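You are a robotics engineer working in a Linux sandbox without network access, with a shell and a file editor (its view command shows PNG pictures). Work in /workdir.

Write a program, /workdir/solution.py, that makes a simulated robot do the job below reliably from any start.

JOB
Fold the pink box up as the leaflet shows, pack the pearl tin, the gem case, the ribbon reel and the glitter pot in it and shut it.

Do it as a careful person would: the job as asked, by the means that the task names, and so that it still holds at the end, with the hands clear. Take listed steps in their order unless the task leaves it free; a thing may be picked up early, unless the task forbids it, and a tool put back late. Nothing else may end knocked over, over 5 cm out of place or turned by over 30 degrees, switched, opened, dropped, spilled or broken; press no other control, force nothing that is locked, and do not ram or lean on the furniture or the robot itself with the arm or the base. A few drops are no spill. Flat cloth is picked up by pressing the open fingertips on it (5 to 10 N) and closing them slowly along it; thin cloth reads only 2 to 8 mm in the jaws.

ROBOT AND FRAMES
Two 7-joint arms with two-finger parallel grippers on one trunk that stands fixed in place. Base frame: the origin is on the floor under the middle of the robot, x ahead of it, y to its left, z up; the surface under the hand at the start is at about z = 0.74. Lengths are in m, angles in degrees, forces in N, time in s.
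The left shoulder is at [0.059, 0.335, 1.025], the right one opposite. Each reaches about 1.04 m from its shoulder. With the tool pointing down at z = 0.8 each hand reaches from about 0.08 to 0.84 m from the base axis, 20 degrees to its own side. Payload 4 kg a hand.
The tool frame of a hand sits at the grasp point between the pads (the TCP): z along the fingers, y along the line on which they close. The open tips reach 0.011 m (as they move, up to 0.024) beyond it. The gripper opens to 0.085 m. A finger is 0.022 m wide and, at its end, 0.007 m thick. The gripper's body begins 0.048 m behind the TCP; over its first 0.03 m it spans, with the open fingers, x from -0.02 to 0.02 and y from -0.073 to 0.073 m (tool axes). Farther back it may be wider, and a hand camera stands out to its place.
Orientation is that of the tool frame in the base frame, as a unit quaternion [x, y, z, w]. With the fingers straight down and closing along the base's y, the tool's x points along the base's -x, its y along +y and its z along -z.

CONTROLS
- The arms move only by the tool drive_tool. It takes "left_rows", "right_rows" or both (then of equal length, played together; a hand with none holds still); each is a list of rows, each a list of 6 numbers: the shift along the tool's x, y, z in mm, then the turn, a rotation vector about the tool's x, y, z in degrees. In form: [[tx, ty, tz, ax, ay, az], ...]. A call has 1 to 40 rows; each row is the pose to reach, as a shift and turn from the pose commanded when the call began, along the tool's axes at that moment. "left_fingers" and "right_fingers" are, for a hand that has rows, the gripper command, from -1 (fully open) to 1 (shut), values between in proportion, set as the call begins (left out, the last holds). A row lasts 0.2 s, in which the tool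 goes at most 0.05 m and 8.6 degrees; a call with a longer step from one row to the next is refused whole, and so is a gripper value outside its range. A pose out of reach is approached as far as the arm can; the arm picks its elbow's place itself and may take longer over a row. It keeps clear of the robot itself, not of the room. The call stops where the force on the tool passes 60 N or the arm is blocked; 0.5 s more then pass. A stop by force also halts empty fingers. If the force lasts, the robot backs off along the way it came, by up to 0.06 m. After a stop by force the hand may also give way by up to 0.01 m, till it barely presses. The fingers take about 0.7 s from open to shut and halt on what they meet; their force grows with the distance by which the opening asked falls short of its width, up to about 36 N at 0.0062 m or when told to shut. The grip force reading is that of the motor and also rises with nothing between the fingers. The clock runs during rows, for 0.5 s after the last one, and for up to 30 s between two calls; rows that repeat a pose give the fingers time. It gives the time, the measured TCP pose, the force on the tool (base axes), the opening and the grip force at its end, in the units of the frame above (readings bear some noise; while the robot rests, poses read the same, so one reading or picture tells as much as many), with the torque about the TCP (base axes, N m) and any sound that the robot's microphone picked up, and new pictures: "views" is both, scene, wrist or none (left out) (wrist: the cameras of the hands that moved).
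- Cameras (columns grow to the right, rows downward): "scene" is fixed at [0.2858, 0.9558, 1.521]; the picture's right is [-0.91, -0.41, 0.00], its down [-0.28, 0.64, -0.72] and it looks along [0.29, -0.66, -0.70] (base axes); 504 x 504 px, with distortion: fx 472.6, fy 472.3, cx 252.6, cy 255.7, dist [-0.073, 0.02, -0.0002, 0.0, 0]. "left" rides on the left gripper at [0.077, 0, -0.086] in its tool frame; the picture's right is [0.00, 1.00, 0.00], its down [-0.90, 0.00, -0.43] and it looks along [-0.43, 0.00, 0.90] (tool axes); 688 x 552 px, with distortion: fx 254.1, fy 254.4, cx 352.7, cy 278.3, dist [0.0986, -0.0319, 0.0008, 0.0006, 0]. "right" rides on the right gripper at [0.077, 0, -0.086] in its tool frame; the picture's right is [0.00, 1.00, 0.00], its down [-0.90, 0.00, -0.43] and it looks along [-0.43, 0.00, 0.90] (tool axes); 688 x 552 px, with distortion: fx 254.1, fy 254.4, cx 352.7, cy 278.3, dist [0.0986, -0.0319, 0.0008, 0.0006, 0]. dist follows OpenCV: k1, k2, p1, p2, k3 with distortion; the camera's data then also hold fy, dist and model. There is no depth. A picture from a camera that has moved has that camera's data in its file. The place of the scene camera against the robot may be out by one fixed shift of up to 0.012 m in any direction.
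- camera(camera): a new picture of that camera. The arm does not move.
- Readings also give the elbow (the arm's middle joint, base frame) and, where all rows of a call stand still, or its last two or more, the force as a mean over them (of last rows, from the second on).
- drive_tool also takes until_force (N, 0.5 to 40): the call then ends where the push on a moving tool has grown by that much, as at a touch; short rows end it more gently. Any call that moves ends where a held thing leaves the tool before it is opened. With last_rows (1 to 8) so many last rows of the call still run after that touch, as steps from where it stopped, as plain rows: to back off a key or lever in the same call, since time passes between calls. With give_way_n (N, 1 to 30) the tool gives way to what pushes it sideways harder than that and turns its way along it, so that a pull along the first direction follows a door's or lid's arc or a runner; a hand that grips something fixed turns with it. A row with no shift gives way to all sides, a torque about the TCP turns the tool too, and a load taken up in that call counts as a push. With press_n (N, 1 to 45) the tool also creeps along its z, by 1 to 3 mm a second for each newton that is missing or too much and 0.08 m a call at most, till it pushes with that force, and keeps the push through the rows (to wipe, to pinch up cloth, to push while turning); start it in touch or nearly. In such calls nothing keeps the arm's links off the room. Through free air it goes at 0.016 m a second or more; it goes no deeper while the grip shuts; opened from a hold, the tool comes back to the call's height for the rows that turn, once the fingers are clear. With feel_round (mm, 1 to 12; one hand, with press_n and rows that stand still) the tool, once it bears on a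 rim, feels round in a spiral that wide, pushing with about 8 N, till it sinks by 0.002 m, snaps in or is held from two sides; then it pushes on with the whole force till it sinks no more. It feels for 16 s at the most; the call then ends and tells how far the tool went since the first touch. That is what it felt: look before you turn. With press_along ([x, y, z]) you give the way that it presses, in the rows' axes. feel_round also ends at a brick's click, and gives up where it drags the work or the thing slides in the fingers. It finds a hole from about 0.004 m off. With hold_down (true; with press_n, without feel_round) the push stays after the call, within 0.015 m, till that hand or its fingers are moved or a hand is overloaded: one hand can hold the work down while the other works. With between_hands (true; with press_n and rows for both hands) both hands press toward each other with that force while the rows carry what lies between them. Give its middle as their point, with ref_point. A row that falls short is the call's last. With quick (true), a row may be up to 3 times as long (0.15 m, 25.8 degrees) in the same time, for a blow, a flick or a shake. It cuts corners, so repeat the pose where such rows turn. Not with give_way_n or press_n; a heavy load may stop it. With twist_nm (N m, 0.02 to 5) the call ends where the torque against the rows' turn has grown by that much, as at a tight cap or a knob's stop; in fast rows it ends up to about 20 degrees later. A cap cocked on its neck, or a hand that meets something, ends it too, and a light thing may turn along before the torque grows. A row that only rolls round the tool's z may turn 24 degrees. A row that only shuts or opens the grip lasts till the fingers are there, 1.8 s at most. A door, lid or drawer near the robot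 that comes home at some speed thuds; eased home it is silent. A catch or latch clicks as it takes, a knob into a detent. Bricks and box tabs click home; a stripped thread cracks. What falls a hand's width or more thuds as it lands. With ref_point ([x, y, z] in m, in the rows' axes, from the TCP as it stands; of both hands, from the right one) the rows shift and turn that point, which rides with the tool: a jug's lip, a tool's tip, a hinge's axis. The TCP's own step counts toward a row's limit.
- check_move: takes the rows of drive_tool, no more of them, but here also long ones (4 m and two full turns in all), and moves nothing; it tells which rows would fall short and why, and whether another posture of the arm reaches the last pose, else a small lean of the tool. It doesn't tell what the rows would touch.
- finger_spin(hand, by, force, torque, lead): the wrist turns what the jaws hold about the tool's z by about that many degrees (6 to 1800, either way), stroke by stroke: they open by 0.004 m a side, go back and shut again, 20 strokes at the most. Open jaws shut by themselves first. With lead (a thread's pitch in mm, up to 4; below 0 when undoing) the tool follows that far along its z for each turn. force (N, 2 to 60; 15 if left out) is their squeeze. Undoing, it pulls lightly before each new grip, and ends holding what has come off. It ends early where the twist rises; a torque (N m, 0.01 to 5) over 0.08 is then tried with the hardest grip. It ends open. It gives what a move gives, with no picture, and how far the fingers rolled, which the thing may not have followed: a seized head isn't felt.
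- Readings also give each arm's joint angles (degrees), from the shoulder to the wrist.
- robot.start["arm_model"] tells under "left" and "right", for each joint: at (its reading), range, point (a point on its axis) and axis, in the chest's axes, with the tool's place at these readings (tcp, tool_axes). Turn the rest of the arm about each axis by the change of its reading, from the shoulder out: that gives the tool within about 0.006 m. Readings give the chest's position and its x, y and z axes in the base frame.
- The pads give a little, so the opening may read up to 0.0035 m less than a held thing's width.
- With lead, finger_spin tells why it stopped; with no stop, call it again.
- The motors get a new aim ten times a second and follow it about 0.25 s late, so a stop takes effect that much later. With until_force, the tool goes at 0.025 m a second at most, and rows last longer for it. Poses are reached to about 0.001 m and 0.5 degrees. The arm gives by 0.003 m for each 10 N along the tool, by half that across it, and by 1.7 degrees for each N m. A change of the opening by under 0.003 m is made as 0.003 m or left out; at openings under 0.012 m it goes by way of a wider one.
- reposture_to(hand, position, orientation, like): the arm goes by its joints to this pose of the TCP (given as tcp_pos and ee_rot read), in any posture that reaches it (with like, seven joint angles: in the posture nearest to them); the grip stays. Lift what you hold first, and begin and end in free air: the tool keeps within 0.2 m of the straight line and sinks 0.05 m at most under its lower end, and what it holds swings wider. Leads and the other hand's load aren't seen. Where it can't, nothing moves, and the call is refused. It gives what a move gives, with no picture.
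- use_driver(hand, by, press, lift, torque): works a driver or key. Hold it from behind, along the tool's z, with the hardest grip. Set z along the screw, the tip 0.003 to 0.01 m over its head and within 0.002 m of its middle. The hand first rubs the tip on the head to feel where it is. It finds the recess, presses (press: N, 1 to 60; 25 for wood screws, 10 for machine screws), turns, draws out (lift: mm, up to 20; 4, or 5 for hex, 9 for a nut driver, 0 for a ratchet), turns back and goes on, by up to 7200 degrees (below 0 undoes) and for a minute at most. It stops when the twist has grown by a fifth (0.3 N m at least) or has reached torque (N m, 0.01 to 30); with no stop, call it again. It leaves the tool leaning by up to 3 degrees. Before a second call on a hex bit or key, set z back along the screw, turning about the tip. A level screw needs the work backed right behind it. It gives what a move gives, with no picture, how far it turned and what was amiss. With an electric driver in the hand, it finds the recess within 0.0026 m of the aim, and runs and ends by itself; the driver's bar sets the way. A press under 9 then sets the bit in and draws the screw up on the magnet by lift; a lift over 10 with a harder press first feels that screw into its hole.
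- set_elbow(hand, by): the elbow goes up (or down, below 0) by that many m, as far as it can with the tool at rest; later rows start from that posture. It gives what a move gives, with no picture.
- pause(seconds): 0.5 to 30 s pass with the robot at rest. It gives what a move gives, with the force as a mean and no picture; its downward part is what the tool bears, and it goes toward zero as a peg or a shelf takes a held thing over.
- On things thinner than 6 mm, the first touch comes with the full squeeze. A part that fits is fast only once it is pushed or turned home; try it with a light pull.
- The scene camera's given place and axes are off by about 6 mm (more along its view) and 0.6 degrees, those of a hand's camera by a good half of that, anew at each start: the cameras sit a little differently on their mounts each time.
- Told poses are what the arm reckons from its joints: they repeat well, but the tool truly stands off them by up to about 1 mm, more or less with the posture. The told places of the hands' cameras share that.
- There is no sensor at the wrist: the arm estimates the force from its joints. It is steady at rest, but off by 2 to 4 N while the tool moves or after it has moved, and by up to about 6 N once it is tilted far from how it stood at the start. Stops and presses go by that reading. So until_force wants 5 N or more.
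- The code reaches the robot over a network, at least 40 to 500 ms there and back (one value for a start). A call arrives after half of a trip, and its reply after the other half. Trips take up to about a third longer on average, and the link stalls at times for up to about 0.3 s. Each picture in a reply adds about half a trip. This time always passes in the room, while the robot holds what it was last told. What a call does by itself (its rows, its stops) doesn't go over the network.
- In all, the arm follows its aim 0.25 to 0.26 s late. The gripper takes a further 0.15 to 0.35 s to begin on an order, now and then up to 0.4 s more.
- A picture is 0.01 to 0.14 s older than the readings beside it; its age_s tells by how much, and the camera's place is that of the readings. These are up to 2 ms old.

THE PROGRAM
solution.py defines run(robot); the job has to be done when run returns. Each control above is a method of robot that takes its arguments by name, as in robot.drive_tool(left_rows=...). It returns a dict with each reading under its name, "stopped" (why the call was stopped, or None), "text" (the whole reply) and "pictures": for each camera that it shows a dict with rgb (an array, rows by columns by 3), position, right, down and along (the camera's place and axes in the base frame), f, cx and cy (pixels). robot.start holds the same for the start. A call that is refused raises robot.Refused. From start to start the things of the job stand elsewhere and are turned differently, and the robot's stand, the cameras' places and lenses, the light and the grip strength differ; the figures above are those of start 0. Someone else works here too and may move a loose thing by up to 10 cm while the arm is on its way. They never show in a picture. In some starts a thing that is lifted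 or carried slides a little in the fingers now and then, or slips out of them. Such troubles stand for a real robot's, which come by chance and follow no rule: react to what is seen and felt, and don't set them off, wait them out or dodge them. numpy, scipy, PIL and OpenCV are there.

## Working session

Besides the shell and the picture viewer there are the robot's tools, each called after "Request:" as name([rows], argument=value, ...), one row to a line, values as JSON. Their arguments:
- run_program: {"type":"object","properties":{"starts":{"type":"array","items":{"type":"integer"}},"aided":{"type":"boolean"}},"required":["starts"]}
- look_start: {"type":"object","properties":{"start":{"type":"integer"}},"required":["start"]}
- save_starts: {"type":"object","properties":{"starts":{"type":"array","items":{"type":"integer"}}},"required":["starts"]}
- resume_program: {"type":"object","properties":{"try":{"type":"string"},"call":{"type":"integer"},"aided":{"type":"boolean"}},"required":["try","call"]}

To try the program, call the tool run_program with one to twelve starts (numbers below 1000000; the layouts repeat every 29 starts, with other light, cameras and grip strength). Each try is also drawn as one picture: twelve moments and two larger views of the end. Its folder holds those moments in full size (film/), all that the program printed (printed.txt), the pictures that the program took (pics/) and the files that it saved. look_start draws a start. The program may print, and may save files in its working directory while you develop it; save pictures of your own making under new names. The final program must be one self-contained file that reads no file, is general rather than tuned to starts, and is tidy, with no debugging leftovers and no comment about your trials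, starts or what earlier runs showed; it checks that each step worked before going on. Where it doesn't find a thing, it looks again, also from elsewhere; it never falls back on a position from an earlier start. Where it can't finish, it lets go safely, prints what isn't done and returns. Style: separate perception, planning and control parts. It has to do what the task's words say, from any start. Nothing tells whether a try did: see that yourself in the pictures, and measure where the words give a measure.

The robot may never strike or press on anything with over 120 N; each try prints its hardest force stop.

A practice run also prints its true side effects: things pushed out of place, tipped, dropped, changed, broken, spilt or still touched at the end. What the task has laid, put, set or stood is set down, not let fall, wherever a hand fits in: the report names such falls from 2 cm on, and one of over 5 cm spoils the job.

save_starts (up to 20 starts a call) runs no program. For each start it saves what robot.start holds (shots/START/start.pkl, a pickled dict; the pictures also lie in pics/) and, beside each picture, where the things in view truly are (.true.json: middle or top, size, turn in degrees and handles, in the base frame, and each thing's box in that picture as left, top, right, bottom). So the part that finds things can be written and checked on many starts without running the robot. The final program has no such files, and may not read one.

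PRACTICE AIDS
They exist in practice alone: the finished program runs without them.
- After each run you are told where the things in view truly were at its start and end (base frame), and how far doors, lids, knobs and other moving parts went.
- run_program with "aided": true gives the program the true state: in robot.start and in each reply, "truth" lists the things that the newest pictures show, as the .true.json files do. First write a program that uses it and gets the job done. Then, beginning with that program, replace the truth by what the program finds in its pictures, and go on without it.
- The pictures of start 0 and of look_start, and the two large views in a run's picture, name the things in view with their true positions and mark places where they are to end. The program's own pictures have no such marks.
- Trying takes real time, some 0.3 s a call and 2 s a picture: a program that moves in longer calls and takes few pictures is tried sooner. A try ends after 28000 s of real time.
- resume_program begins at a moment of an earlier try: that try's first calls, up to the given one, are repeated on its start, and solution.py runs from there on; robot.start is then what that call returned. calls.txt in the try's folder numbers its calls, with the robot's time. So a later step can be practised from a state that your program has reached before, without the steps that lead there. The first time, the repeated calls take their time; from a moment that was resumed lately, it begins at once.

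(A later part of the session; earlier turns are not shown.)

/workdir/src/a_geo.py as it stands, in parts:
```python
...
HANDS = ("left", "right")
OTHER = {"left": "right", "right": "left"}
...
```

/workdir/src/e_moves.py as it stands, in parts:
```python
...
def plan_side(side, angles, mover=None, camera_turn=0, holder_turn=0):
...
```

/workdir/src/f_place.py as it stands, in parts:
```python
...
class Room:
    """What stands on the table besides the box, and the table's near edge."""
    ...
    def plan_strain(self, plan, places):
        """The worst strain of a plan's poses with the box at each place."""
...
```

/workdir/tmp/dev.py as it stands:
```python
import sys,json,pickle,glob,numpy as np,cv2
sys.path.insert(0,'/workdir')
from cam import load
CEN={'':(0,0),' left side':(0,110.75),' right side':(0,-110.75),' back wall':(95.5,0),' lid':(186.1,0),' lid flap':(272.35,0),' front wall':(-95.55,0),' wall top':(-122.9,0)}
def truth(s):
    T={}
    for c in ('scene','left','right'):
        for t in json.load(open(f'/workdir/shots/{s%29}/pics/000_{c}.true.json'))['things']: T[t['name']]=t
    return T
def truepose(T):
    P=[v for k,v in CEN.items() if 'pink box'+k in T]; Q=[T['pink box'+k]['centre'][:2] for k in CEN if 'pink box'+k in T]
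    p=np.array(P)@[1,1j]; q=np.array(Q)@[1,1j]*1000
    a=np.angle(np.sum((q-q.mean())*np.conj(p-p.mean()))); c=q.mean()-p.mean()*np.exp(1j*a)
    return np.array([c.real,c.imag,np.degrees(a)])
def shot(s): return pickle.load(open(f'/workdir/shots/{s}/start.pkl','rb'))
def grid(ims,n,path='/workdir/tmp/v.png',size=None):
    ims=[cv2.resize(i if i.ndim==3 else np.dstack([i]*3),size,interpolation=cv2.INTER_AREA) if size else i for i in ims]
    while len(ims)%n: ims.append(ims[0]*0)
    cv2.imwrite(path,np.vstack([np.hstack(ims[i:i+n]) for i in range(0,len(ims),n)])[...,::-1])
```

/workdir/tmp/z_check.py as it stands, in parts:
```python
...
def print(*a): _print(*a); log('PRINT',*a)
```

```bash
cd /workdir; cat src/f_place.py src/g_arms.py
```

```text
# ------------------------------------------------------------------- room for the arms and the box

SHOULDER = vec(59, 335, 285)
UPPER_ARM, FOREARM, WRIST_TO_TIP = 420.8, 314.3, 333.5
SWIVEL = 18
TRUNK_FRONT, ARM_GAP = 30, 120
HAND_BALLS = np.array([(0, 0, -12, 14), (0, 0, -40, 18), (0, 36, -82, 28), (0, -36, -82, 28), (0, 0, -125, 46),
                       (80, 0, -122, 30), (0, 0, -185, 48), (61, 22, -205, 32), (61, -22, -205, 32),
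                       (0, 0, -260, 48), (0, 0, -333, 55)], float)


def hand_balls(tip, axes):
    """Balls (x, y, z, radius) that cover a hand."""
    centres = tip[..., None, :] + HAND_BALLS[:, :3] @ np.swapaxes(axes, -1, -2)
    return np.concatenate([centres, np.broadcast_to(HAND_BALLS[:, 3:], centres.shape[:-1] + (1,))], -1)


def arm_posture(hand, tip, axes):
    """Joint angles, elbow and wrist that reach a world pose with the elbow up and a little outward."""
    s = SIGN[hand]
    shoulder, wrist = SHOULDER * [1, s, 1], tip - WRIST_TO_TIP * axes[..., 2]
    line = unit(wrist - shoulder)
    span = np.clip(np.linalg.norm(wrist - shoulder, axis=-1, keepdims=True), 120, UPPER_ARM + FOREARM - 1)
    up = unit(Z - line * line[..., 2:])
    along = (UPPER_ARM ** 2 - FOREARM ** 2 + span ** 2) / (2 * span)
    elbow = shoulder + along * line + np.sqrt(UPPER_ARM ** 2 - along ** 2) * (
        cosd(SWIVEL) * up + s * sind(SWIVEL) * np.cross(up, line))
    links = [np.broadcast_to(Z, elbow.shape), unit(elbow - shoulder), unit(wrist - elbow), axes[..., 2]]
    pivots = [unit(np.cross(a, b)) for a, b in zip(links, links[1:])] + [-axes[..., 1]]
    joints = [-s * bearing(links[1])]
    for i in range(3):
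        joints.append(np.degrees(np.arccos(np.clip(dot(links[i], links[i + 1]), -1, 1))))
        joints.append(s * np.degrees(np.arctan2(dot(np.cross(pivots[i], pivots[i + 1]), links[i + 1]),
                                                dot(pivots[i], pivots[i + 1]))))
    return np.stack(joints, -1), elbow, wrist


def world_pose(place, pose):
    """A pose of the box frame in the world, for one place or many."""
    place = np.asarray(place, float)
    tip = to_world(place, pose[0][None])[..., 0, :]
    return tip, np.swapaxes(to_world(place * [0, 0, 1], pose[1].T), -1, -2)


class Room:
    """What stands on the table besides the box, and the table's near edge."""

    def __init__(self, tray, easel, edge):
        self.tray, self.easel, self.edge = tray, easel, edge

    def tray_gap(self, points):
        x, y, z = np.moveaxis(to_local(self.tray, points), -1, 0)
        return np.maximum(np.maximum(np.abs(x), np.abs(y)) - TRAY_HALF, z - TRAY_FLOOR - SUPPLY_HEIGHT)

    def easel_gap(self, points):
        x, y, z = np.moveaxis(to_local(self.easel, points), -1, 0)
        run, _, rise = unit(EASEL_TOP)
        return np.max([z * run - x * rise, np.abs(y - EASEL_WIDTH / 2) - EASEL_WIDTH / 2,
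                       z - EASEL_TOP[2], x - 2 * EASEL_TOP[0]], 0)

    def overhang(self, places):
        return self.edge - to_world(places, at_height(PANELS["base"].outline, 0))[..., 0].min(-1)

    def box_strain(self, places, angles):
        """By how many mm the box at each place falls short of a safe distance from things."""
        rim = box_points(angles, 40)
        rim = rim[np.unique(np.round(rim / 12), axis=0, return_index=True)[1]]
        points = to_world(places, rim)
        return np.max([12 - self.tray_gap(points).min(1), 22 - self.easel_gap(points).min(1),
                       self.overhang(places) / 4, (130 - points[..., 0].min(1)) / 2, np.zeros(len(places))], 0)

    def arm_strain(self, hand, tip, axes, last_roll=0):
        """How far poses overstep the arm's limits or safe distances, points along the arm, and the wrist's roll."""
        joints, elbow, wrist = arm_posture(hand, tip, axes)
        balls, roll = hand_balls(tip, axes), last_roll + wrap(joints[..., 6] - last_roll)
        span = np.linalg.norm(wrist - SHOULDER * [1, SIGN[hand], 1], axis=-1)
        strain = np.max([span - 715, 2 * (joints[..., 3] - 141), joints[..., 5] - 108, np.abs(roll) - 166,
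                         TRUNK_FRONT - wrist[..., 0],
                         8 - (self.tray_gap(balls[..., :3]) - balls[..., 3]).min(-1),
                         20 - (self.easel_gap(balls[..., :3]) - balls[..., 3]).min(-1), np.zeros(span.shape)], 0)
        shoulder = SHOULDER * [1, SIGN[hand], 1]
        line = [elbow + part * (end - elbow) for end in (shoulder, wrist) for part in (0.3, 0.65, 1)]
        line += [elbow, wrist + 80 * axes[..., 2]]
        return strain, np.stack(line, -2), roll

    def plan_strain(self, plan, places):
        """The worst strain of a plan's poses with the box at each place."""
        worst, lines, last, rolls = np.zeros(len(places)), {}, {}, dict.fromkeys(HANDS, 0)
        for move in (move for phase in plan.values() for move in phase):
            for hand, path in move.paths.items():
                for pose in path:
                    if hand in last and np.abs(hand_balls(*pose) - hand_balls(*last[hand])).max() < 12:
                        continue
                    strain, lines[hand], rolls[hand] = self.arm_strain(hand, *world_pose(places, pose), rolls[hand])
                    worst, last[hand] = np.maximum(worst, strain), pose
                    if len(lines) == 2:
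                        gaps = np.linalg.norm(lines["left"][:, :, None] - lines["right"][:, None], axis=-1)
                        worst = np.maximum(worst, (ARM_GAP - gaps.min((1, 2))) / 2)
        return worst


def look_poses(room, place, height):
    """World poses from which the two cameras see the box slantwise from opposite sides."""
    heading = place[2] if abs(place[2]) < 25 else 0
    focus = np.clip(to_world(place, 55 * X), [380, -30, 0], [530, 240, 0])
    poses = {}
    for hand, s in SIGN.items():
        outward = heading + 90 * s
        tips = focus + 100 * toward(outward) + height * Z - lattice([0, 30, 60, 90], [0], [0])
        axes = tool(outward, 25, outward)
        gaps = room.easel_gap(hand_balls(tips, axes)[:, 0, :3])
        poses[hand] = (tips[np.argmax(np.minimum(gaps, 70))], axes)
    return poses


def survey_poses(place):
    """Three pairs of world poses over the blank, the cameras a quarter turn farther round in each."""
    middle = np.clip(to_world(place, 55 * X), [400, -20, 0], [490, 220, 0])
    return [{hand: (middle + 140 * s * Y + 265 * Z, tool(180 + s * azimuth)) for hand, s in SIGN.items()}
            for azimuth in (90, 180, 255)]


def packing_view(place, tray, viewpoint):
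    """One of several world poses from which the right camera sees the tray and the inside of the box."""
    share, ahead, height = ((0.6, 0, 170), (0.3, -20, 200), (0.9, -60, 210), (0.9, 70, 210))[viewpoint % 4]
    return vec(*(share * tray + (1 - share) * place)[:2], height) + ahead * X, tool(0)


def grip_heading(room, place, angles, name, spots):
    """The hand's heading in the box frame for taking a supply, clear of the box, the tray and the others."""
    supply, spot = SUPPLIES[name], spots[name]
    if supply.length > supply.width:
        return (spot[2] - place[2] + 90) % 180 - 90
    rim = outline_points(rectangle(-TRAY_HALF, -TRAY_HALF, TRAY_HALF, TRAY_HALF), 6)[0]
    around = np.vstack([to_world(place, box_points(angles, 8)), to_world(room.tray, at_height(rim, TRAY_RIM - 7))]
                       + [to_world(other, at_height(supply_pattern(SUPPLIES[key])[0], 14))
                          for key, other in spots.items() if key != name])
    finger = supply.width / 2 + 11
    half = np.array([(7, finger, -4, 5), (-7, finger, -4, 5), (0, 46, -45, 14), (0, 55, -80, 20), (80, 0, -122, 30)])
    balls = np.vstack([half, half * [1, -1, 1, 1]])

    def clearance(heading):
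        centres = foot_of(place, room.tray, spot) + 7.5 * Z + balls[:, :3] @ tool(place[2] + heading).T
        return min(np.min(np.linalg.norm(centres[:, None] - around, axis=2) - balls[:, 3:]), 6)

    return max(sorted(range(-90, 91, 15), key=abs), key=clearance)


def park_pose(hand, other_ys):
    """Out of the way of the other hand, yet no farther out than need be: there may be a wall."""
    y = min(max(other_ys) + 330, 410) if hand == "left" else np.clip(min(other_ys) - 330, -290, -120)
    return vec(380, y, 240), tool(60 * SIGN[hand])


def with_roll(hand, pose, roll):
    """The pose turned about the tool's own axis so that the last joint reads `roll`."""
    return pose[0], pose[1] @ turn(Z, SIGN[hand] * (roll - arm_posture(hand, *pose)[0][6]))


Slide = namedtuple("Slide", "hand pose route")


def plan_slide(room, place, angles, plans):
    """Slide the box by a side wall to where the first plan, and as far as may be the later ones, have room."""
    def line(start, low, high, step):
        return start + step * np.arange(np.floor(min(low - start, 0) / step), np.ceil(max(high - start, 0) / step) + 1)

    axes = [line(place[0], 330, 620, 15), line(place[1], -40, 380, 15), line(place[2], -40, 40, 5)]
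    places = lattice(*axes)
    start = np.argmin(np.abs(places - place).sum(1))
    box = room.box_strain(places, angles)

    ends = np.flatnonzero((np.abs(places[:, 2]) < 31) & (box < box.min() + 6))
    cost = 20 * (room.plan_strain(plans[0], places[ends]) + box[ends])
    ends, cost = ends[cost < cost.min() + 100], cost[cost < cost.min() + 100]
    cost += np.abs(places[ends, 2] + 5) / 8
    for rank, plan in enumerate(plans[1:]):
        cost += np.minimum(room.plan_strain(plan, places[ends]), 10) * 0.8 ** rank

    index = np.arange(len(places)).reshape([len(axis) for axis in axes])
    links = []
    for shift in lattice([-1, 0, 1], [-1, 0, 1], [-1, 0, 1])[14:].astype(int):
        a = index[tuple(slice(max(-d, 0), n - max(d, 0)) for d, n in zip(shift, index.shape))]
        b = index[tuple(slice(max(d, 0), n - max(-d, 0)) for d, n in zip(shift, index.shape))]
        links.append((a.ravel(), b.ravel(), np.full(a.size, np.linalg.norm(shift))))
    a, b, length = (np.concatenate(part) for part in zip(*links))

    best = (np.inf, None)
    for side in (side for side in HANDS if angles.get(f"{side} side", 0) > 60):
        for hand, camera in ((hand, camera) for hand in HANDS for camera in (0, 180)):
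            pose = wall_grip(side, angles, camera)
            strain, _, roll = room.arm_strain(hand, *world_pose(place, pose))
            if strain > 8:
                continue
            strain = np.maximum(box, room.arm_strain(hand, *world_pose(places, pose), roll)[0])
            toll = np.where(strain > max(10, strain[start] + 1), 1e4, 0.15 + strain ** 2 / 20)
            graph = sparse.csr_matrix((length * (toll[a] + toll[b]) / 2, (a, b)), (len(places), len(places)))
            distance, previous = dijkstra(graph, False, start, return_predecessors=True)
            total = cost + distance[ends] + (camera != 0) + (hand != side)
            if total.min() < min(best[0], 4e3):
                route = [ends[np.argmin(total)]]
                while route[-1] != start:
                    route.append(previous[route[-1]])
                best = (total.min(), Slide(hand, pose, places[route[::-1]]))
    return best[1]


def plan_first_side(room, place, side, angles):
    """The way to fold up a side that suits the blank where it lies, and its strain."""
    plans = [plan_side(side, angles, mover, camera_turn, holder_turn)
             for camera_turn in (0, 180) for holder_turn in (0, 90, -90) for mover in (side, OTHER[side])]
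    strains = [room.plan_strain(plan, place[None])[0] + 0.2 * rank for rank, plan in enumerate(plans)]
    return plans[np.argmin(strains)], min(strains)


# ===================================================================================== control

FULL_OPENING = 85.0


class OutOfReach(Trouble):
    """An arm cannot follow its path from the posture that it is in."""


def subdivide(starts, paths, step):
    """Rows along paths that are played together, none longer than `step` or turning too far."""
    rows = {hand: [starts[hand]] for hand in paths}
    for vias in zip(*paths.values()):
        legs = [(rows[hand], rows[hand][-1], via) for hand, via in zip(paths, vias)]
        need = max(max(np.linalg.norm(b[0] - a[0]) / step, angle_between(a[1], b[1]) / (8 if step > 20 else 6))
                   for _, a, b in legs)
        count = max(int(np.ceil(need - 1e-3)), 1)
        for row, a, b in legs:
            swing = Rotation.from_matrix(b[1] @ a[1].T).as_rotvec()
            row += [(a[0] + part * (b[0] - a[0]), cv2.Rodrigues(part * swing)[0] @ a[1])
                    for part in np.arange(1, count + 1) / count]
    return {hand: row[1:] for hand, row in rows.items()}


class Arms:
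    """Moves the hands through world poses and keeps the latest readings."""

    def __init__(self, robot):
        self.robot, self.reading, self.clicks = robot, dict(robot.start), 0
        self.opening = {hand: self.width(hand) for hand in HANDS}
        self.load = dict.fromkeys(HANDS, 0.0)
        self.aim = {hand: self.tcp(hand) for hand in HANDS}

    def call(self, control, **arguments):
        try:
            reply = getattr(self.robot, control)(**arguments)
        except self.robot.Refused as refusal:
            raise Trouble(f"{control} was refused: {refusal}")
        self.reading.update(reply)
        self.clicks += sum(line.count("click") for line in reply["text"].splitlines() if "heard" in line)
        return reply

    def width(self, hand):
        return 1000 * self.reading[f"{hand}_grip_width"]

    def force(self, hand):
        return np.array(self.reading[f"{hand}_ft_force"], float)

    def joints(self, hand):
        return np.array(self.reading[f"{hand}_joint angles"], float)

    def elbow(self, hand):
        return 1000 * np.array(self.reading[f"{hand}_elbow"], float) - TABLE

    def tcp(self, hand):
        return (1000 * np.array(self.reading[f"{hand}_tcp_pos"], float) - TABLE,
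                Rotation.from_quat(self.reading[f"{hand}_ee_rot"]).as_matrix())

    def reach(self, hand):
        return fingertip_reach(max(self.opening[hand], self.load[hand]))

    def pose(self, hand):
        return backed(self.tcp(hand), -self.reach(hand))

    def balls(self, hand):
        """Balls that cover a hand and its arm, as they stand."""
        balls, elbow = hand_balls(*self.pose(hand)), self.elbow(hand)
        arm = np.vstack([np.linspace(elbow, end, 6) for end in (balls[-1, :3], SHOULDER * [1, SIGN[hand], 1])])
        return np.vstack([balls, np.c_[arm, np.full(len(arm), 60.0)]])

    def sync(self, *hands):
        """Take the measured poses for the commanded ones."""
        self.aim.update({hand: self.tcp(hand) for hand in hands})

    def relative(self, hand, poses):
        origin, axes = self.aim[hand]
        return [np.r_[(p - origin) @ axes, Rotation.from_matrix(axes.T @ r).as_rotvec(degrees=True)].tolist()
                for p, r in poses]

    def drive(self, paths, step=30, openings=None, **options):
        """Drive along the paths; True if the move ended early at a touch that was asked for."""
        self.opening.update(openings or {})
        self.load.update({hand: 0.0 for hand in HANDS if self.opening[hand] > 0})
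        options.update({f"{hand}_fingers": float(1 - 2 * min(opening / FULL_OPENING, 1))
                        for hand, opening in (openings or {}).items()})
        rows = {hand: [backed(pose, self.reach(hand)) for pose in path] for hand, path in paths.items()}
        for _ in range(20):
            rows = subdivide(self.aim, rows, step)
            turned = np.max([[angle_between(self.aim[hand][1], r) for _, r in row] for hand, row in rows.items()], 0)
            count = min(40, np.argmax(np.r_[turned, 180] > 160))
            reply = self.call("drive_tool", **options,
                              **{f"{hand}_rows": self.relative(hand, row[:count]) for hand, row in rows.items()})
            self.aim.update({hand: row[count - 1] for hand, row in rows.items()})
            options = {key: value for key, value in options.items() if not key.endswith("fingers")}
            count = self.rows_done(reply, list(rows), count)
            if count is None:
                return True
            rows = {hand: row[count:] for hand, row in rows.items()}
            if not any(rows.values()):
                return False
        raise Trouble("a move makes no headway")

    def rows_done(self, reply, hands, count):
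        """How many rows of a call need no repeating; None after a touch."""
        stop = reply["stopped"] or ""
        short = re.search(r"(\w+) hand out of reach.*row (\d+): .*short by ([\d.]+) m and ([\d.]+) deg", reply["text"])
        if stop:
            self.sync(*hands)
            if "as was asked" in stop:
                return None
            if "held thing left" in stop and not any(self.load[hand] for hand in hands):
                return max(int(re.search(r"row (\d+)", stop)[1]) - 2, 0)
            raise (OutOfReach if "robot's body" in stop else Trouble)(stop.split(";")[0])
        if short:
            self.sync(*hands)
            if float(short[3]) > 0.008 or float(short[4]) > 6:
                raise OutOfReach(short[0])
            return int(short[2])
        return count

    def roll_angle(self, hand):
        """What the last joint would read here with the arm in its standard posture."""
        measured = self.joints(hand)[6]
        return measured + wrap(arm_posture(hand, *self.pose(hand))[0][6] - measured)

    def roll_for(self, poses):
        """Roll the hands where they are, as the poses will need it, and put strayed elbows back."""
        turns = {hand: SIGN[hand] * (np.clip(arm_posture(hand, *pose)[0][6], -160, 160) - self.roll_angle(hand))
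                 for hand, pose in poses.items()}
        most = max(abs(angle) for angle in turns.values())
        calls = int(np.ceil(most / 170)) if most > 30 else 0
        for _ in range(calls):
            count = int(np.ceil(most / calls / 22))
            self.call("drive_tool", **{f"{hand}_rows": [[0, 0, 0, 0, 0, float(angle * (i + 1) / count / calls)]
                                                        for i in range(count)] for hand, angle in turns.items()})
        self.sync(*poses)
        for hand in poses:
            self.restore_elbow(hand)

    def restore_elbow(self, hand):
        if np.linalg.norm(self.elbow(hand) - arm_posture(hand, *self.pose(hand))[1]) > 60:
            with suppress(Trouble):
                self.reposture(hand, self.pose(hand), self.roll_angle(hand))

    def reposture(self, hand, pose, roll=None):
        """Go to a pose by the joints, into the standard posture."""
        joints, (tcp, axes) = arm_posture(hand, *pose)[0], backed(pose, self.reach(hand))
        joints[6] = joints[6] if roll is None else roll
        self.call("reposture_to", hand=hand, position=((tcp + TABLE) / 1000).tolist(),
                  orientation=Rotation.from_matrix(axes).as_quat().tolist(), like=joints.tolist())
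        self.sync(hand)

    def straighten(self, paths):
        """Go to a pose in free air and put a strayed elbow back there."""
        self.drive(paths)
        self.restore_elbow(*paths)

    def travel(self, paths, openings=None):
        """From high over the table to the paths' ends."""
        self.roll_for({hand: path[-1] for hand, path in paths.items()})
        try:
            self.drive(paths, 40, openings)
        except OutOfReach:
            for hand, path in paths.items():
                self.reposture(hand, path[-1])
        self.sync(*paths)

    def come_back(self, poses):
        """Go to poses high over the table, and only there roll the hands."""
        try:
            self.drive({hand: [with_roll(hand, pose, np.clip(self.roll_angle(hand), -150, 150))]
                        for hand, pose in poses.items()}, 40, dict.fromkeys(poses, 0))
        except Trouble:
            self.withdraw(170)
        self.travel({hand: [pose] for hand, pose in poses.items()})

    def grip(self, paths, width):
        """Shut the fingers on a thing of a known width."""
        (hand, (pose,)), = paths.items()
        self.load[hand] = width
        self.drive({hand: [pose] * 4}, openings={hand: 0})
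        self.check_grip(hand)

    def check_grip(self, hand):
        if not max(self.load[hand] - 5, 1) < self.width(hand) < self.load[hand] + 3:
            raise Trouble(f"the {hand} fingers stand at {self.width(hand):.0f} mm and do not hold what they should")

    def hold_down(self, paths, force):
        """Set the fingertips down and keep them pressing."""
        (hand, (pose,)), = paths.items()
        self.drive(paths)
        self.drive({hand: [pose] * 4}, press_n=force, press_along=(-Z @ pose[1]).tolist(), hold_down=True)
        self.sync(hand)

    def let_go(self, paths):
        """End a press by rising straight up, then go on."""
        hand, = paths
        self.sync(hand)
        pose = self.pose(hand)
        self.drive({hand: [raised(pose, pose[0][2] + 40)]}, 20)
        self.sync(hand)
        self.drive(paths)

    def dwell(self, _, seconds):
        if seconds:
            self.call("pause", seconds=seconds)

    def withdraw(self, height):
        """Open what grips, and draw both hands out along their fingers and up to a height."""
        for hand in HANDS:
            self.sync(hand)
            pose, width, self.load[hand] = self.pose(hand), self.width(hand), 0.0
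            with suppress(Trouble):
                if width > 1.5:
                    self.drive({hand: [pose] * 4}, openings={hand: max(width + 8, 24)})
            with suppress(Trouble):
                if width > 1.5 or pose[0][2] < height - 5:
                    self.let_go({hand: [raised(backed(pose, 40), max(height, pose[0][2] + 40))]})
```

```bash
cd /workdir; cat src/h_job.py; cat tmp/z_check.py; cat tmp/ev.py
```

```text
# ------------------------------------------------------------------------------------- the job

class Job:
    """What is known of the table, and the work on it."""

    def __init__(self, robot):
        self.arms = Arms(robot)
        self.mounts = {camera: np.zeros(6) for camera in ("scene", *HANDS)}
        self.place, self.angles, self.room = None, {}, None
        self.unsettled = None

    # Looking

    def view(self, camera, picture=None):
        picture = picture or self.arms.call("camera", camera=camera)["pictures"][camera]
        blockers = np.vstack([self.arms.balls(hand) for hand in HANDS if hand != camera])
        return View(camera, picture, self.arms.width(camera) if camera in HANDS else None, self.mounts[camera], blockers)

    def survey(self):
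        """Find the blank and what stands around it, and calibrate the cameras on the blank."""
        first = [self.view(camera, picture) for camera, picture in self.arms.reading["pictures"].items()]
        views = first
        for _ in range(3):
            place = search_box(views, vec(480, 100, 0), {}, (200, 280, 180))
            views = []
            for poses in survey_poses(place):
                self.arms.travel({hand: [pose] for hand, pose in poses.items()}, dict.fromkeys(HANDS, 0))
                views += [self.view(hand) for hand in HANDS]
            views.append(self.view("scene"))
            self.place, _, quality = fit_box(views, search_box(views, place, {}, (30, 30, 8)), {}, self.mounts)
            tray, tray_quality = find_tray(first + views)
            if quality > 0.7 and tray_quality > 0.2:
                edge = find_table_edge(views, min(self.place[0] - 60, tray[0] - 70))
                self.room = Room(tray, find_easel(first + views[:2])[0], edge)
                return
            for mount in self.mounts.values():
                mount[:] = 0
            views = views[-3:]
        raise Trouble("the blank and the tray are not both to be found")

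    def look(self, usual=()):
        """Stand back and see where the box is and how the hinges that were worked on stand."""
        elsewhere, lost = survey_poses(self.place), False
        height = 235 if "lid" in usual or "lid" in self.angles else 196
        for attempt in range(5):
            self.arms.come_back(elsewhere[attempt % 3] if lost else look_poses(self.room, self.place, height))
            place, angles, quality = track_box([self.view(hand) for hand in HANDS], self.place, self.angles, dict(usual))
            lost = quality < 0.45
            if not lost:
                far = np.linalg.norm(place[:2] - self.place[:2]) > 40
                self.place, self.angles = place, {**angles, "tabs": self.arms.clicks}
                if not far:
                    return
        raise Trouble("the box is not to be seen")

    def glance(self, hands):
        """Make sure, right before touching it, that the box is still where it was."""
        if has_moved([self.view(hand) for hand in hands], self.place, self.angles):
            raise Trouble("the box has been moved")

    # Carrying plans out

    def perform(self, moves):
        """Make moves of the box frame; True if the last one ended at a touch."""
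        touched = False
        for move in moves:
            paths = {hand: [world_pose(self.place, pose) for pose in path] for hand, path in move.paths.items()}
            touched = getattr(self.arms, move.control)(paths, **move.options)
        return touched

    def take_hold(self, plan):
        self.perform(plan["reach"])
        self.glance(HANDS)
        self.perform(plan["hold"])

    def feel_edge(self, moves):
        """Push against a card edge, and correct the box's place by where it stopped the fingers."""
        self.perform(moves)
        (hand, path), = moves[-1].paths.items()
        before, after = (to_world(self.place, tip) for tip, _ in path[-2:])
        outward = unit((before - after) * [1, 1, 0])
        offset = (self.arms.pose(hand)[0] - after) @ outward - FEEL_DEPTH
        if abs(offset) > 6:
            raise Trouble("the card's edge is not felt where it should be")
        self.place = self.place + offset * outward
        return hand, outward

    def make_room(self, plans):
        """Slide the box by one of its walls if the next plan has no room where it is, or it is too near the edge."""
        strain = max(self.room.plan_strain(plans[0], self.place[None])[0], self.room.overhang(self.place) - 25)
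        slide = plan_slide(self.room, self.place, self.angles, plans) if strain > 4 else None
        if slide is None or self.room.plan_strain(plans[0], slide.route[-1:])[0] > strain - 3:
            return
        hand, pose, route = slide
        self.arms.come_back({OTHER[hand]: park_pose(OTHER[hand], world_pose(route, pose)[0][:, 1])})
        self.perform([travel({hand: backed(pose, 75)}, {hand: 34})])
        self.glance([hand])
        self.perform([drive(hand, [pose], 15), grip(hand, pose)])
        try:
            self.arms.drive({hand: [world_pose(place, pose) for place in route[1:]]}, 15)
        finally:
            tip, axes = self.arms.pose(hand)
            self.place = min(route, key=lambda place: np.linalg.norm(world_pose(place, pose)[0] - tip)
                             + angle_between(world_pose(place, pose)[1], axes))
        self.perform([fingers(hand, pose, 20), drive(hand, [backed(pose, 75)])])
        self.look()

    # The kinds of work

    def lift_edge(self, plan):
        for phase in LIFTS:
            hand, outward = self.feel_edge(plan["feel"])
            self.perform(plan[phase])
            if self.arms.force(hand) @ outward > 4:
                return
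            self.perform(plan["withdraw"])
        raise Trouble("the card's edge keeps slipping off the fingers")

    def crease(self, plan):
        self.take_hold(plan)
        if "feel" in plan:
            self.lift_edge(plan)
        self.perform(plan["fold"])

    def crease_inner_wall(self, plan):
        self.take_hold(plan)
        if "feel" in plan:
            self.feel_edge(plan["feel"])
            self.perform(plan["lift"])
        try:
            self.perform(plan["grip"])
        except Trouble:
            self.perform(plan["miss"])
            raise
        self.perform(plan["crease"])

    def roll_front(self, plan):
        self.take_hold(plan)
        clicks = self.arms.clicks
        self.perform(plan["roll"] + plan["lock"])
        for _ in range(3):
            self.perform(plan["squeeze"])
            if self.arms.clicks >= clicks + 2:
                break
        self.perform(plan["leave"])

    def shut(self, plan):
        self.take_hold(plan)
        try:
            for phase in ("swing", "tuck", "press"):
                self.perform(plan[phase])
        finally:
            self.perform(plan["leave"])

    # Packing

    def pack(self, _):
        self.arms.come_back({"left": park_pose("left", [self.place[1] + 100])})
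        viewpoint = 0
        for _ in range(16):
            self.arms.come_back({"right": packing_view(self.place, self.room.tray, viewpoint)})
            view = self.view("right")
            if has_moved([view], self.place, self.angles):
                raise Trouble("the box has been moved")
            spots = find_supplies(view, self.place, self.room.tray)
            left = [name for name in SUPPLIES if name not in spots or not is_packed(self.place, spots[name])]
            name = self.unsettled or next(iter(left), None)
            if name is None:
                self.angles["packed"] = 1
                return
            viewpoint = 0 if name in spots else viewpoint + 1
            if name in spots:
                try:
                    self.put_in(name, spots)
                except Trouble as trouble:
                    print(f"{name}: {trouble}")
                    self.arms.withdraw(100)
        raise Trouble(f"the {name} is not packed")

    def put_in(self, name, spots):
        """Pack one supply. It is unsettled from the lift on, so that it is taken up again if it slips out."""
        box, tray, self.unsettled = self.place, self.room.tray, None

        def plan_for(spot):
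            heading = grip_heading(self.room, box, self.angles, name, {**spots, name: spot})
            return plan_supply(name, to_local(box, foot_of(box, tray, spot)), heading)

        self.perform(plan_for(spots[name])["reach"])
        spot = find_supply(self.view("right"), name, spots[name], 12, box, tray)
        if spot is None:
            raise Trouble("it has been moved")
        plan = plan_for(spot)
        if self.perform(plan["lower"]):
            raise Trouble("something is in the fingers' way")
        self.perform(plan["grip"])
        held = find_supply(self.view("right"), name, spot, 30, box, tray)
        if held is not None and np.linalg.norm(held[:2] - spot[:2]) > 9:
            raise Trouble("it is held off its middle")
        self.unsettled = name
        for phase in ("lift", "carry", "set down"):
            self.perform(plan[phase])
            self.arms.check_grip("right")
        self.perform(plan["release"])
        self.unsettled = None

    # The whole

    def carry_out(self, step, later):
        for attempt in range(4):
            if step.is_done(self.angles, slack=6 * attempt):
                return
            try:
                self.make_room(plans_ahead([step, *later], self.angles))
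                step.work(self, step.plan(self.angles))
            except Trouble as trouble:
                print(f"{step.title}: {trouble}")
                self.arms.withdraw(120)
            self.look({name: usual for name, (usual, _) in step.leaves.items() if name in PANELS})
        if not step.is_done(self.angles, slack=20):
            raise Trouble("it does not come right")


class Step(namedtuple("Step", "title plan work leaves")):
    """`leaves` gives, for each hinge, the usual angle after the step and the least that will do."""

    def is_done(self, angles, slack):
        return all(angles.get(name, 0) >= least - slack * least / 90 for name, (_, least) in self.leaves.items())


def plans_ahead(steps, angles):
    plans = []
    for step in steps:
        plans.append(step.plan(angles))
        angles = {**angles, **{name: usual for name, (usual, _) in step.leaves.items()}}
    return plans


def list_steps(job):
    def side_leaves(side):
        return {f"{side} side": (88, 70), f"{side} front ear": (-18, -90), f"{side} back ear": (-18, -90)}

    first = min(HANDS, key=lambda side: plan_first_side(job.room, job.place, side, {})[1])
    return [
        Step(f"fold up the {first} side", lambda angles: plan_first_side(job.room, job.place, first, angles)[0],
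             Job.crease, side_leaves(first)),
        Step(f"fold up the {OTHER[first]} side", partial(plan_side, OTHER[first]), Job.crease, side_leaves(OTHER[first])),
        *[Step(f"turn in the {side} front ear", partial(plan_ear, side, "front"),
               Job.crease, {f"{side} front ear": (79, 68)}) for side in HANDS],
        Step("crease the inner wall", plan_inner_wall, Job.crease_inner_wall,
             {"front wall": (21, 8), "inner wall": (49, 28)}),
        Step("roll the front wall and lock it", plan_roll, Job.roll_front,
             {"front wall": (89, 78), "wall top": (86, 0), "inner wall": (92, 0), "tabs": (2, 1)}),
        *[Step(f"turn in the {side} back ear", partial(plan_ear, side, "back"),
               Job.crease, {f"{side} back ear": (102, 88)}) for side in HANDS],
        *[Step(f"crease the {side} wing", partial(plan_wing, side),
               Job.crease, {f"{side} wing": (101, 93)}) for side in HANDS],
        Step("crease the flap", plan_flap, Job.crease, {"flap": (48, 36)}),
        Step("raise the back wall", plan_back_wall, Job.crease, {"back wall": (41, 30)}),
        Step("pack the supplies", plan_packing, Job.pack, {"packed": (1, 1)}),
        Step("shut the lid", plan_shutting, Job.shut, {"back wall": (88, 80), "lid": (94, 85), "flap": (86, 0)}),
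    ]


def run(robot):
    job, steps = Job(robot), None
    try:
        job.survey()
        job.look()
        steps = list_steps(job)
        while steps:
            job.carry_out(steps[0], steps[1:])
            steps.pop(0)
    except Trouble as trouble:
        print(f"Giving up: {trouble}. Not done:", ", ".join(step.title for step in steps) if steps else "everything")
        job.arms.withdraw(200)
import pickle,os
TN={n:'pink box '+n.replace('wing','lid wing').replace('flap','lid flap') for n in NAMES[1:]}
SH={n:''.join(w[0] for w in n.split()).upper() if ' ' in n else n.upper() for n in NAMES[1:]}
class D: T={}; fresh={}; n=0; job=None; calls=0; ey=0
def true_state(T):
    A={n:T[t]['now'] for n,t in TN.items() if t in T}
    if 'pink box' not in T: return vec(0,0,0),A
    b=T['pink box']; h=b['yaw']+90
    ax=[np.array(T[n]['axis'])*k for n,k in(('pink box left side',1),('pink box right side',-1)) if n in T]
    if ax: h=h+wrap(bearing(ax[0])-h)/2
    return vec(1000*b['centre'][0],1000*b['centre'][1],wrap(h)),A
_call=Arms.call
def call(self,control,**a):
    r=_call(self,control,**a)
    for t in r.get('truth') or []: D.T[t['name']]=t; D.fresh[t['name']]=t
    if r['stopped'] and 'as was asked' not in r['stopped']: log('STOP',control,r['stopped'][:110])
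    D.calls+=1
    if self.elbow('right')[1]<D.ey-8: D.ey=self.elbow('right')[1]; D.ey<-400 and D.job and log('ELBOW',control,np.round(self.elbow('right')),np.round(self.pose('right')[0]))
    if 'out of reach' in r['text']: log('REACH',control,re.findall(r'\w+ hand out of reach.*',r['text']),[np.round(self.joints(h)).tolist() for h in HANDS])
    return r
Arms.call=call
def log(*a):
    open('log.txt','a').write(f"{D.job.arms.reading['time']:.0f}s "+' '.join(map(str,a))+'\n')
_view=Job.view
def view(self,camera,picture=None):
    D.job=self
    picture=picture or self.arms.call("camera",camera=camera)["pictures"][camera]
    v=_view(self,camera,picture)
    v.rec=dict(camera=camera,picture={**picture,'rgb':cv2.imencode('.png',np.asarray(picture['rgb']))[1]},opening=self.arms.width(camera) if camera in HANDS else None,mount=self.mounts[camera].copy(),blockers=v.blockers)
    return v
Job.view=view
def record(kind,views,**k):
    D.n+=1; pickle.dump(dict(kind=kind,views=[v.rec for v in views],T=dict(D.T),fresh=list(D.fresh),time=D.job.arms.reading['time'],**k),open(f'rec{D.n:03d}_{kind}.pkl','wb')); D.fresh={}
_track,_moved,_supplies,_supply,_tray=track_box,has_moved,find_supplies,find_supply,find_tray
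def track_box(views,place,angles,usual):
    record('look',views,place=place,angles=dict(angles),changed=dict(usual))
    p,A,q=_track(views,place,angles,usual); tp,tA=true_state(D.T)
    log(D.n,'look',np.round(p).astype(int),'err',np.round(p-tp,1) if D.T else '','q%.2f'%q,' '.join(f"{SH[n]} {A[n]:.0f}/{tA.get(n,999):.0f}" for n in usual),'clicks %d'%D.job.arms.clicks if 'inner wall' in usual else '')
    return p,A,q
def has_moved(views,place,angles):
    record('glance',views,place=place,angles=dict(angles))
    m=_moved(views,place,angles); tp,_=true_state(D.T)
    if m or (D.T and np.abs(tp-place).max()>4): log(D.n,'glance moved',m,np.round(tp-place,1))
    return m
def find_supplies(view,box,tray):
    record('supply',[view],place=box,angles=dict(D.job.angles),tray=tray)
    D.inner=True; S=_supplies(view,box,tray); D.inner=False
    log(D.n,'supplies',' '.join(n[:3]+(str(np.round(to_local(box,vec(*S[n][:2],0))[:2]).astype(int))+('e%.0f'%np.linalg.norm(S[n][:2]-1000*np.array(D.T[n]['centre'][:2])) if n in D.T else '') if n in S else ' NONE') for n in SUPPLIES))
    return S
def find_supply(view,name,centre,span,box,tray,*a):
    s=_supply(view,name,centre,span,box,tray,*a)
    if not D.inner:
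        record('near',[view],name=name,centre=centre,tray=tray,box=box,span=span)
        log(D.n,'near',span,name,None if s is None else np.round(s[:2]-(1000*np.array(D.T[name]['centre'][:2]) if name in D.T else centre[:2]),1))
    return s
def find_tray(views):
    record('survey',views); r=_tray(views); D.trayq=r[1]; return r
_survey=Job.survey
def survey(self):
    _survey(self); p,_=true_state(D.T); r=self.room; t=D.T.get('supplies tray')
    log('survey',np.round(self.place),'err',np.round(self.place-p,1),'tray',np.round(r.tray),'q%.2f'%D.trayq,'err',t and np.round(r.tray[:2]-1000*np.array(t['centre'][:2])),'easel',np.round(r.easel),'edge',r.edge)
Job.survey=survey
_carry=Job.carry_out
def carry_out(self,step,later):
    r=self.room
    open('states.txt','a').write(repr((D.calls,step.title,self.place.tolist(),{k:float(v) for k,v in self.angles.items()},(r.tray.tolist(),r.easel.tolist(),float(r.edge)),{k:v.tolist() for k,v in self.mounts.items()}))+'\n')
    _carry(self,step,later)
Job.carry_out=carry_out
_print=print
def print(*a): _print(*a); log('PRINT',*a)
import sys,glob,re
for d in sorted(glob.glob(f'/workdir/runs/{sys.argv[1]}_*')):
    L=open(d+'/log.txt').read().splitlines(); out=[]; prev=None
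    for l in L:
        m=re.search(r'look \[(.*?)\] err .*?q([\d.]+) ?(.*)',l)
        if m:
            keys=re.findall(r'([A-Z]+) (-?\d+)/',m[3]); k=tuple(a for a,_ in keys)
            if k and prev and k==prev[0]: out.append('AGAIN '+prev[1]+' -> '+' '.join(a+b for a,b in keys))
            if float(m[2])<0.5: out.append('LOWQ '+l[:90])
            if k: prev=(k,l.split()[0]+' ['+' '.join(m[1].split())+'] '+' '.join(a+b for a,b in keys))
        elif re.search('PRINT|REACH|moved|STOP',l) and 'held thing' not in l: out.append(l[:150])
    el=[int(re.search(r'ELBOW \w+ \[ *\S+ +(-?\d+)',l)[1]) for l in L if 'ELBOW' in l]
    tray=re.search(r'tray \[ *\S+ +(-?\d+)',L[[i for i,l in enumerate(L) if 'survey' in l][0]])[1]
    last=[l for l in L if 'supplies' in l][-1].split('supplies')[1] if any('supplies' in l for l in L) else ''
    print(d.split('start')[-1],'elbow',min(el,default=0),'tray',tray,re.sub(r' +',' ',last))
    for o in out: print('    ',o)
```

```bash
cd /workdir; python3 tmp/ev.py 073; head -12 runs/073_start161/log.txt; grep -n ELBOW runs/073_start148/log.txt | tail -20; ls runs/073_start161 | head -20; sed -n 1,45p runs/073_start161/calls.txt | cut -c1-220
```

```text
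146 elbow -455 tray -190  pea[29 31] gem[ 27 -38] rib[-26 32] gli[-30 -37]
147 elbow 0 tray -82  pea[27 32] gem[ 28 -35] rib[-29 32] gli[-30 -37]
148 elbow -624 tray -246  pea[30 29] gem[ 24 -40] rib[-29 30] gli[-29 -38]
     688s PRINT pearl tin: something is in the fingers' way
153 elbow -449 tray -136  pea[30 31] gem[ 28 -36] rib[-26 32] gli[-31 -37]
     AGAIN 223s [427 170 -1] LFE62 -> LFE82
     AGAIN 493s [447 110 4] LBE76 -> LBE104
155 elbow 0 tray -48  pea[31 32] gem[ 27 -37] rib[-28 31] gli[-31 -37]
     AGAIN 219s [436 206 5] LFE62 -> LFE79
     811s PRINT pearl tin: the right fingers stand at 0 mm and do not hold what they should
160 elbow 0 tray -80  pea[30 31] gem[ 28 -39] rib[-29 29] gli[-31 -38]
     AGAIN 406s [437 157 4] LBE76 -> LBE102
161 elbow 0 tray -138  pea[28 33] gem[ 25 -38] rib[-27 32] gli[-31 -38]
     84s STOP drive_tool stopped in row 4 (left hand): the force on the tool passed its limit at 60 N (the readings are from after the 
     84s PRINT fold up the left side: stopped in row 4 (left hand): the force on the tool passed its limit at 60 N (the readings are from after the stop)
     AGAIN 106s [504 215 119] LS-1 LFE0 LBE0 -> LS84 LFE21 LBE-2
     408s PRINT crease the inner wall: the right fingers stand at 0 mm and do not hold what they should
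     AGAIN 425s [455 144 2] FW1 IW0 -> FW22 IW49
163 elbow 0 tray -18  pea[26 33] gem[ 27 -37] rib[-31 33] gli[-32 -37]
     AGAIN 425s [453 270 10] LBE75 -> LBE103
166 elbow -479 tray -206  pea[29 31] gem[ 27 -37] rib[-29 32] gli[-31 -38]
167 elbow -509 tray -246  pea[28 28] gem[ 26 -38] rib[-29 32] gli[-31 -38]
     AGAIN 187s [511 31 -7] LFE62 -> LFE79
169 elbow -439 tray -214  pea[29 30] gem[ 27 -39] rib[-28 29] gli[-27 -39]
     AGAIN 483s [481 96 -1] LBE76 -> LBE104
170 elbow -442 tray -172  pea[29 32] gem[ 27 -37] rib[-27 31] gli[-29 -37]
     AGAIN 393s [483 92 -2] FW55 WT43 IW70 -> FW90 WT86 IW92
     AGAIN 504s [486 91 -2] LBE75 -> LBE103
     840s PRINT gem case: the right fingers stand at 0 mm and do not hold what they should
39s survey [494. 212. 120.] err [493.7 212.5 120. ] tray [ 463. -138.   10.] q0.55 err None easel [725. 368.  -8.] edge 247.0
48s 2 look [494 212 120] err  q0.92  
84s STOP drive_tool stopped in row 4 (left hand): the force on the tool passed its limit at 60 N (the readings are from after the 
84s PRINT fold up the left side: stopped in row 4 (left hand): the force on the tool passed its limit at 60 N (the readings are from after the stop)
106s 4 look [504 215 119] err  q0.95 LS -1/999 LFE 0/999 LBE 0/999 
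187s 6 look [509 218 117] err  q0.90 LS 84/999 LFE 21/999 LBE -2/999 
237s 8 look [451 143   2] err  q0.87  
285s 10 look [451 143   2] err  q0.76 RS 87/999 RFE -11/999 RBE -13/999 
323s 12 look [453 144   2] err  q0.78 LFE 79/999 
354s 14 look [453 144   2] err  q0.79 RFE 66/999 
408s PRINT crease the inner wall: the right fingers stand at 0 mm and do not hold what they should
425s 16 look [455 144   2] err  q0.77 FW 1/999 IW 0/999 clicks 0
1:4s ELBOW drive_tool [ 226. -552.  601.] [ 535. -564.  224.]
2:7s ELBOW drive_tool [ 225. -624.  538.] [ 535. -564.  224.]
calls.txt
film
film.png
log.txt
pics
printed.txt
rec001_survey.pkl
rec002_look.pkl
rec003_glance.pkl
rec004_look.pkl
rec005_glance.pkl
rec006_look.pkl
rec007_glance.pkl
rec008_look.pkl
rec009_glance.pkl
rec010_look.pkl
rec011_glance.pkl
rec012_look.pkl
rec013_glance.pkl
rec014_look.pkl
1 4.6 s drive_tool
2 7.9 s reposture_to
3 12.7 s reposture_to
4 15.0 s drive_tool
5 15.3 s camera
6 16.0 s camera
7 18.3 s drive_tool
8 23.1 s reposture_to
9 26.5 s reposture_to
10 27.6 s drive_tool
11 27.9 s camera
12 28.6 s camera
13 30.9 s drive_tool
14 34.4 s reposture_to
15 38.2 s reposture_to
16 39.3 s drive_tool
17 39.7 s camera
18 40.4 s camera
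19 41.0 s camera
20 46.3 s drive_tool
21 47.6 s drive_tool
22 48.0 s camera
23 48.6 s camera
24 53.4 s drive_tool
25 56.6 s drive_tool
26 61.5 s reposture_to
27 63.6 s drive_tool
28 64.0 s camera
29 64.6 s camera
30 67.0 s drive_tool
31 68.7 s drive_tool
32 70.5 s drive_tool
33 73.0 s drive_tool
34 76.8 s drive_tool
35 78.9 s drive_tool
36 80.2 s drive_tool
37 82.7 s drive_tool
38 84.4 s drive_tool
39 85.8 s drive_tool
40 87.4 s drive_tool
41 88.7 s drive_tool
42 91.0 s drive_tool
43 92.9 s drive_tool
44 96.6 s drive_tool
45 99.8 s drive_tool
```

View /workdir/runs/073_start161/film.png

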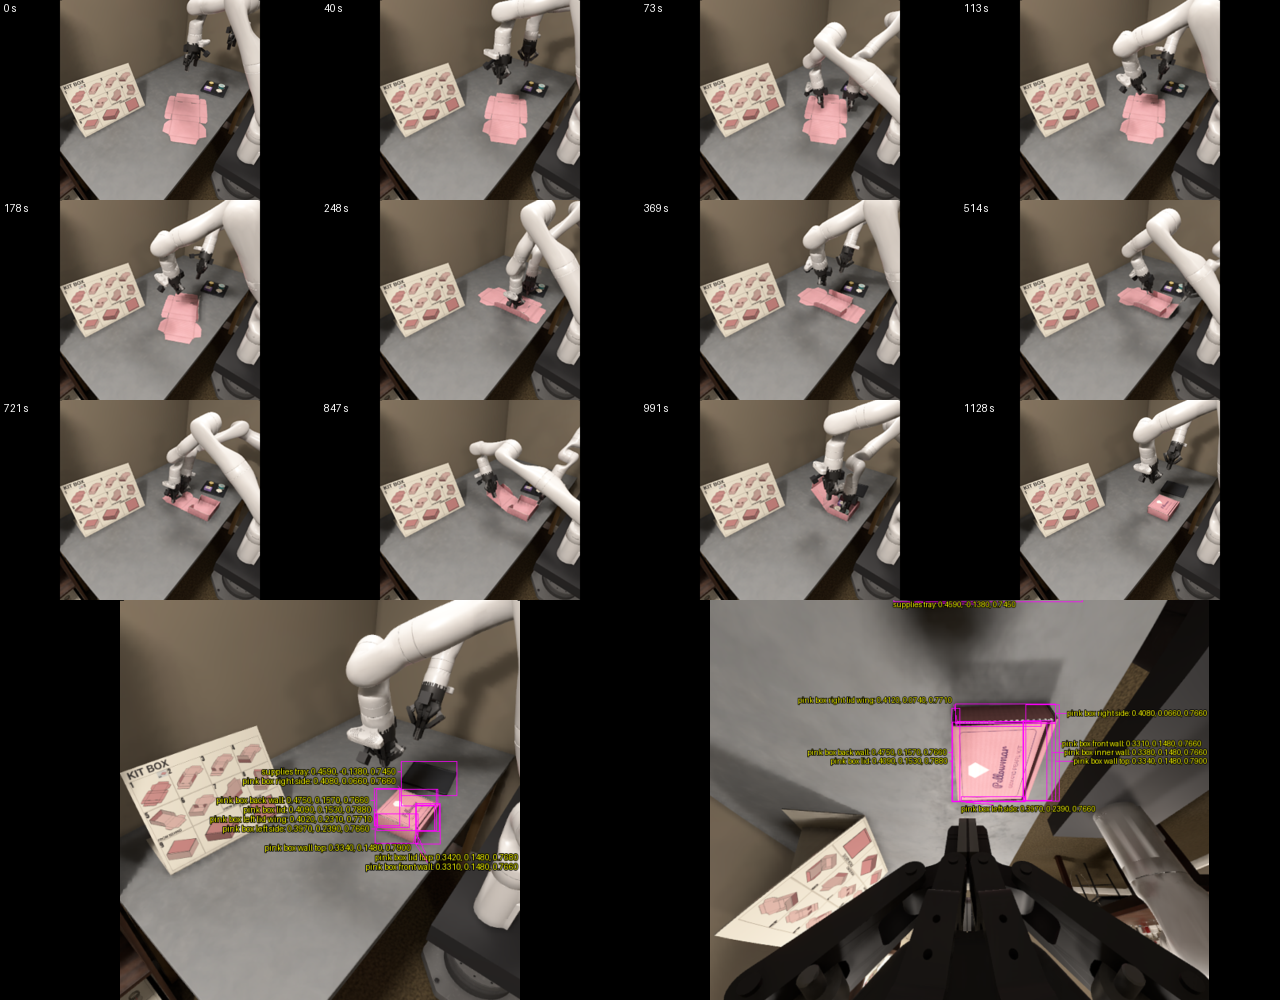

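```bash
cd /workdir; cat tmp/parts.py; cat > tmp/t_f.py <<'E'
exec(open('/workdir/tmp/parts.py').read())
import ast
L=open('runs/073_start161/states.txt').read().splitlines()
c,t,place,ang,room,m=ast.literal_eval(L[0])
room=Room(np.array(room[0]),np.array(room[1]),room[2]); place=np.array(place)
for side in HANDS:
  k=0
  for ct in (0,180):
    for ht in (0,90,-90):
      for mover in (side,OTHER[side]):
        p=plan_side(side,{},mover,ct,ht)
        print(side,k,ct,ht,mover,round(room.plan_strain(p,place[None])[0],1)); k+=1
E
OMP_NUM_THREADS=1 python3 tmp/t_f.py; ls runs/073_start161/pics | head -20
```

```text
import glob,sys
sys.path.insert(0,'/workdir/tmp')
from dev import *
exec(compile(''.join(open(f).read() for f in sorted(glob.glob('/workdir/src/[a-y]_*.py'))),'job','exec'))
np.set_printoptions(precision=1,suppress=True,linewidth=170)
def startviews(s):
    S=shot(s); return [View(c,p,None if c=='scene' else 85) for c,p in S['pictures'].items()]
def ev(m): return ((m+1)*127).astype(np.uint8)
TN={n:'pink box '+n.replace('wing','lid wing').replace('flap','lid flap') for n in NAMES[1:]}
SHN={n:''.join(w[0] for w in n.split()).upper() if ' ' in n else n.upper() for n in NAMES[1:]}
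def true_state(T):
    A={n:T[t]['now'] for n,t in TN.items() if t in T}
    A={**dict.fromkeys(TN,0),**A}; b=T['pink box']; h=b['yaw']+90
    ax=[np.array(T[n]['axis'])*k for n,k in(('pink box left side',1),('pink box right side',-1)) if n in T]
    if ax: h=h+wrap(bearing(ax[0])-h)/2
    return vec(1000*b['centre'][0],1000*b['centre'][1],wrap(h)),A
def rec(path):
    r=pickle.load(open(path,'rb'))
    r['V']=[View(v['camera'],{**v['picture'],'rgb':cv2.imdecode(v['picture']['rgb'],1)},v['opening'],v['mount'],v['blockers']) for v in r['views']]
    r['tp'],r['tA']=true_state(r['T']); return r
def overlay(view,place,angles,color=(0,255,0)):
    im=np.clip(view.rgb,0,255).astype(np.uint8).copy()
    for p in Shape(angles).edges(view,place)[2]: cv2.circle(im,(int(p[0]*16),int(p[1]*16)),14,color,-1,cv2.LINE_AA,4)
    return im
def crop(im,view,place,w=440,h=330,at=(50,0,20)):
    u,v=view.project(to_world(place,vec(*at))); u=int(np.clip(u-w/2,0,im.shape[1]-w)); v=int(np.clip(v-h/2,0,im.shape[0]-h)); return im[v:v+h,u:u+w]
left 0 0 0 left 99.8
left 1 0 0 right 0.0
left 2 0 90 left 157.4
left 3 0 90 right 0.0
left 4 0 -90 left 157.4
left 5 0 -90 right 0.0
left 6 180 0 left 157.4
left 7 180 0 right 0.0
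left 8 180 90 left 157.4
left 9 180 90 right 0.0
left 10 180 -90 left 157.4
left 11 180 -90 right 0.0
right 0 0 0 right 145.5
right 1 0 0 left 0.0
right 2 0 90 right 145.5
right 3 0 90 left 0.0
right 4 0 -90 right 145.5
right 5 0 -90 left 0.0
right 6 180 0 right 145.5
right 7 180 0 left 0.0
right 8 180 90 right 145.5
right 9 180 90 left 0.0
right 10 180 -90 right 145.5
right 11 180 -90 left 0.0
000_left.json
000_left.png
000_right.json
000_right.png
000_scene.json
000_scene.png
007_left.json
007_left.png
008_right.json
008_right.png
014_left.json
014_left.png
015_right.json
015_right.png
022_left.json
022_left.png
024_right.json
024_right.png
025_scene.json
025_scene.png
```

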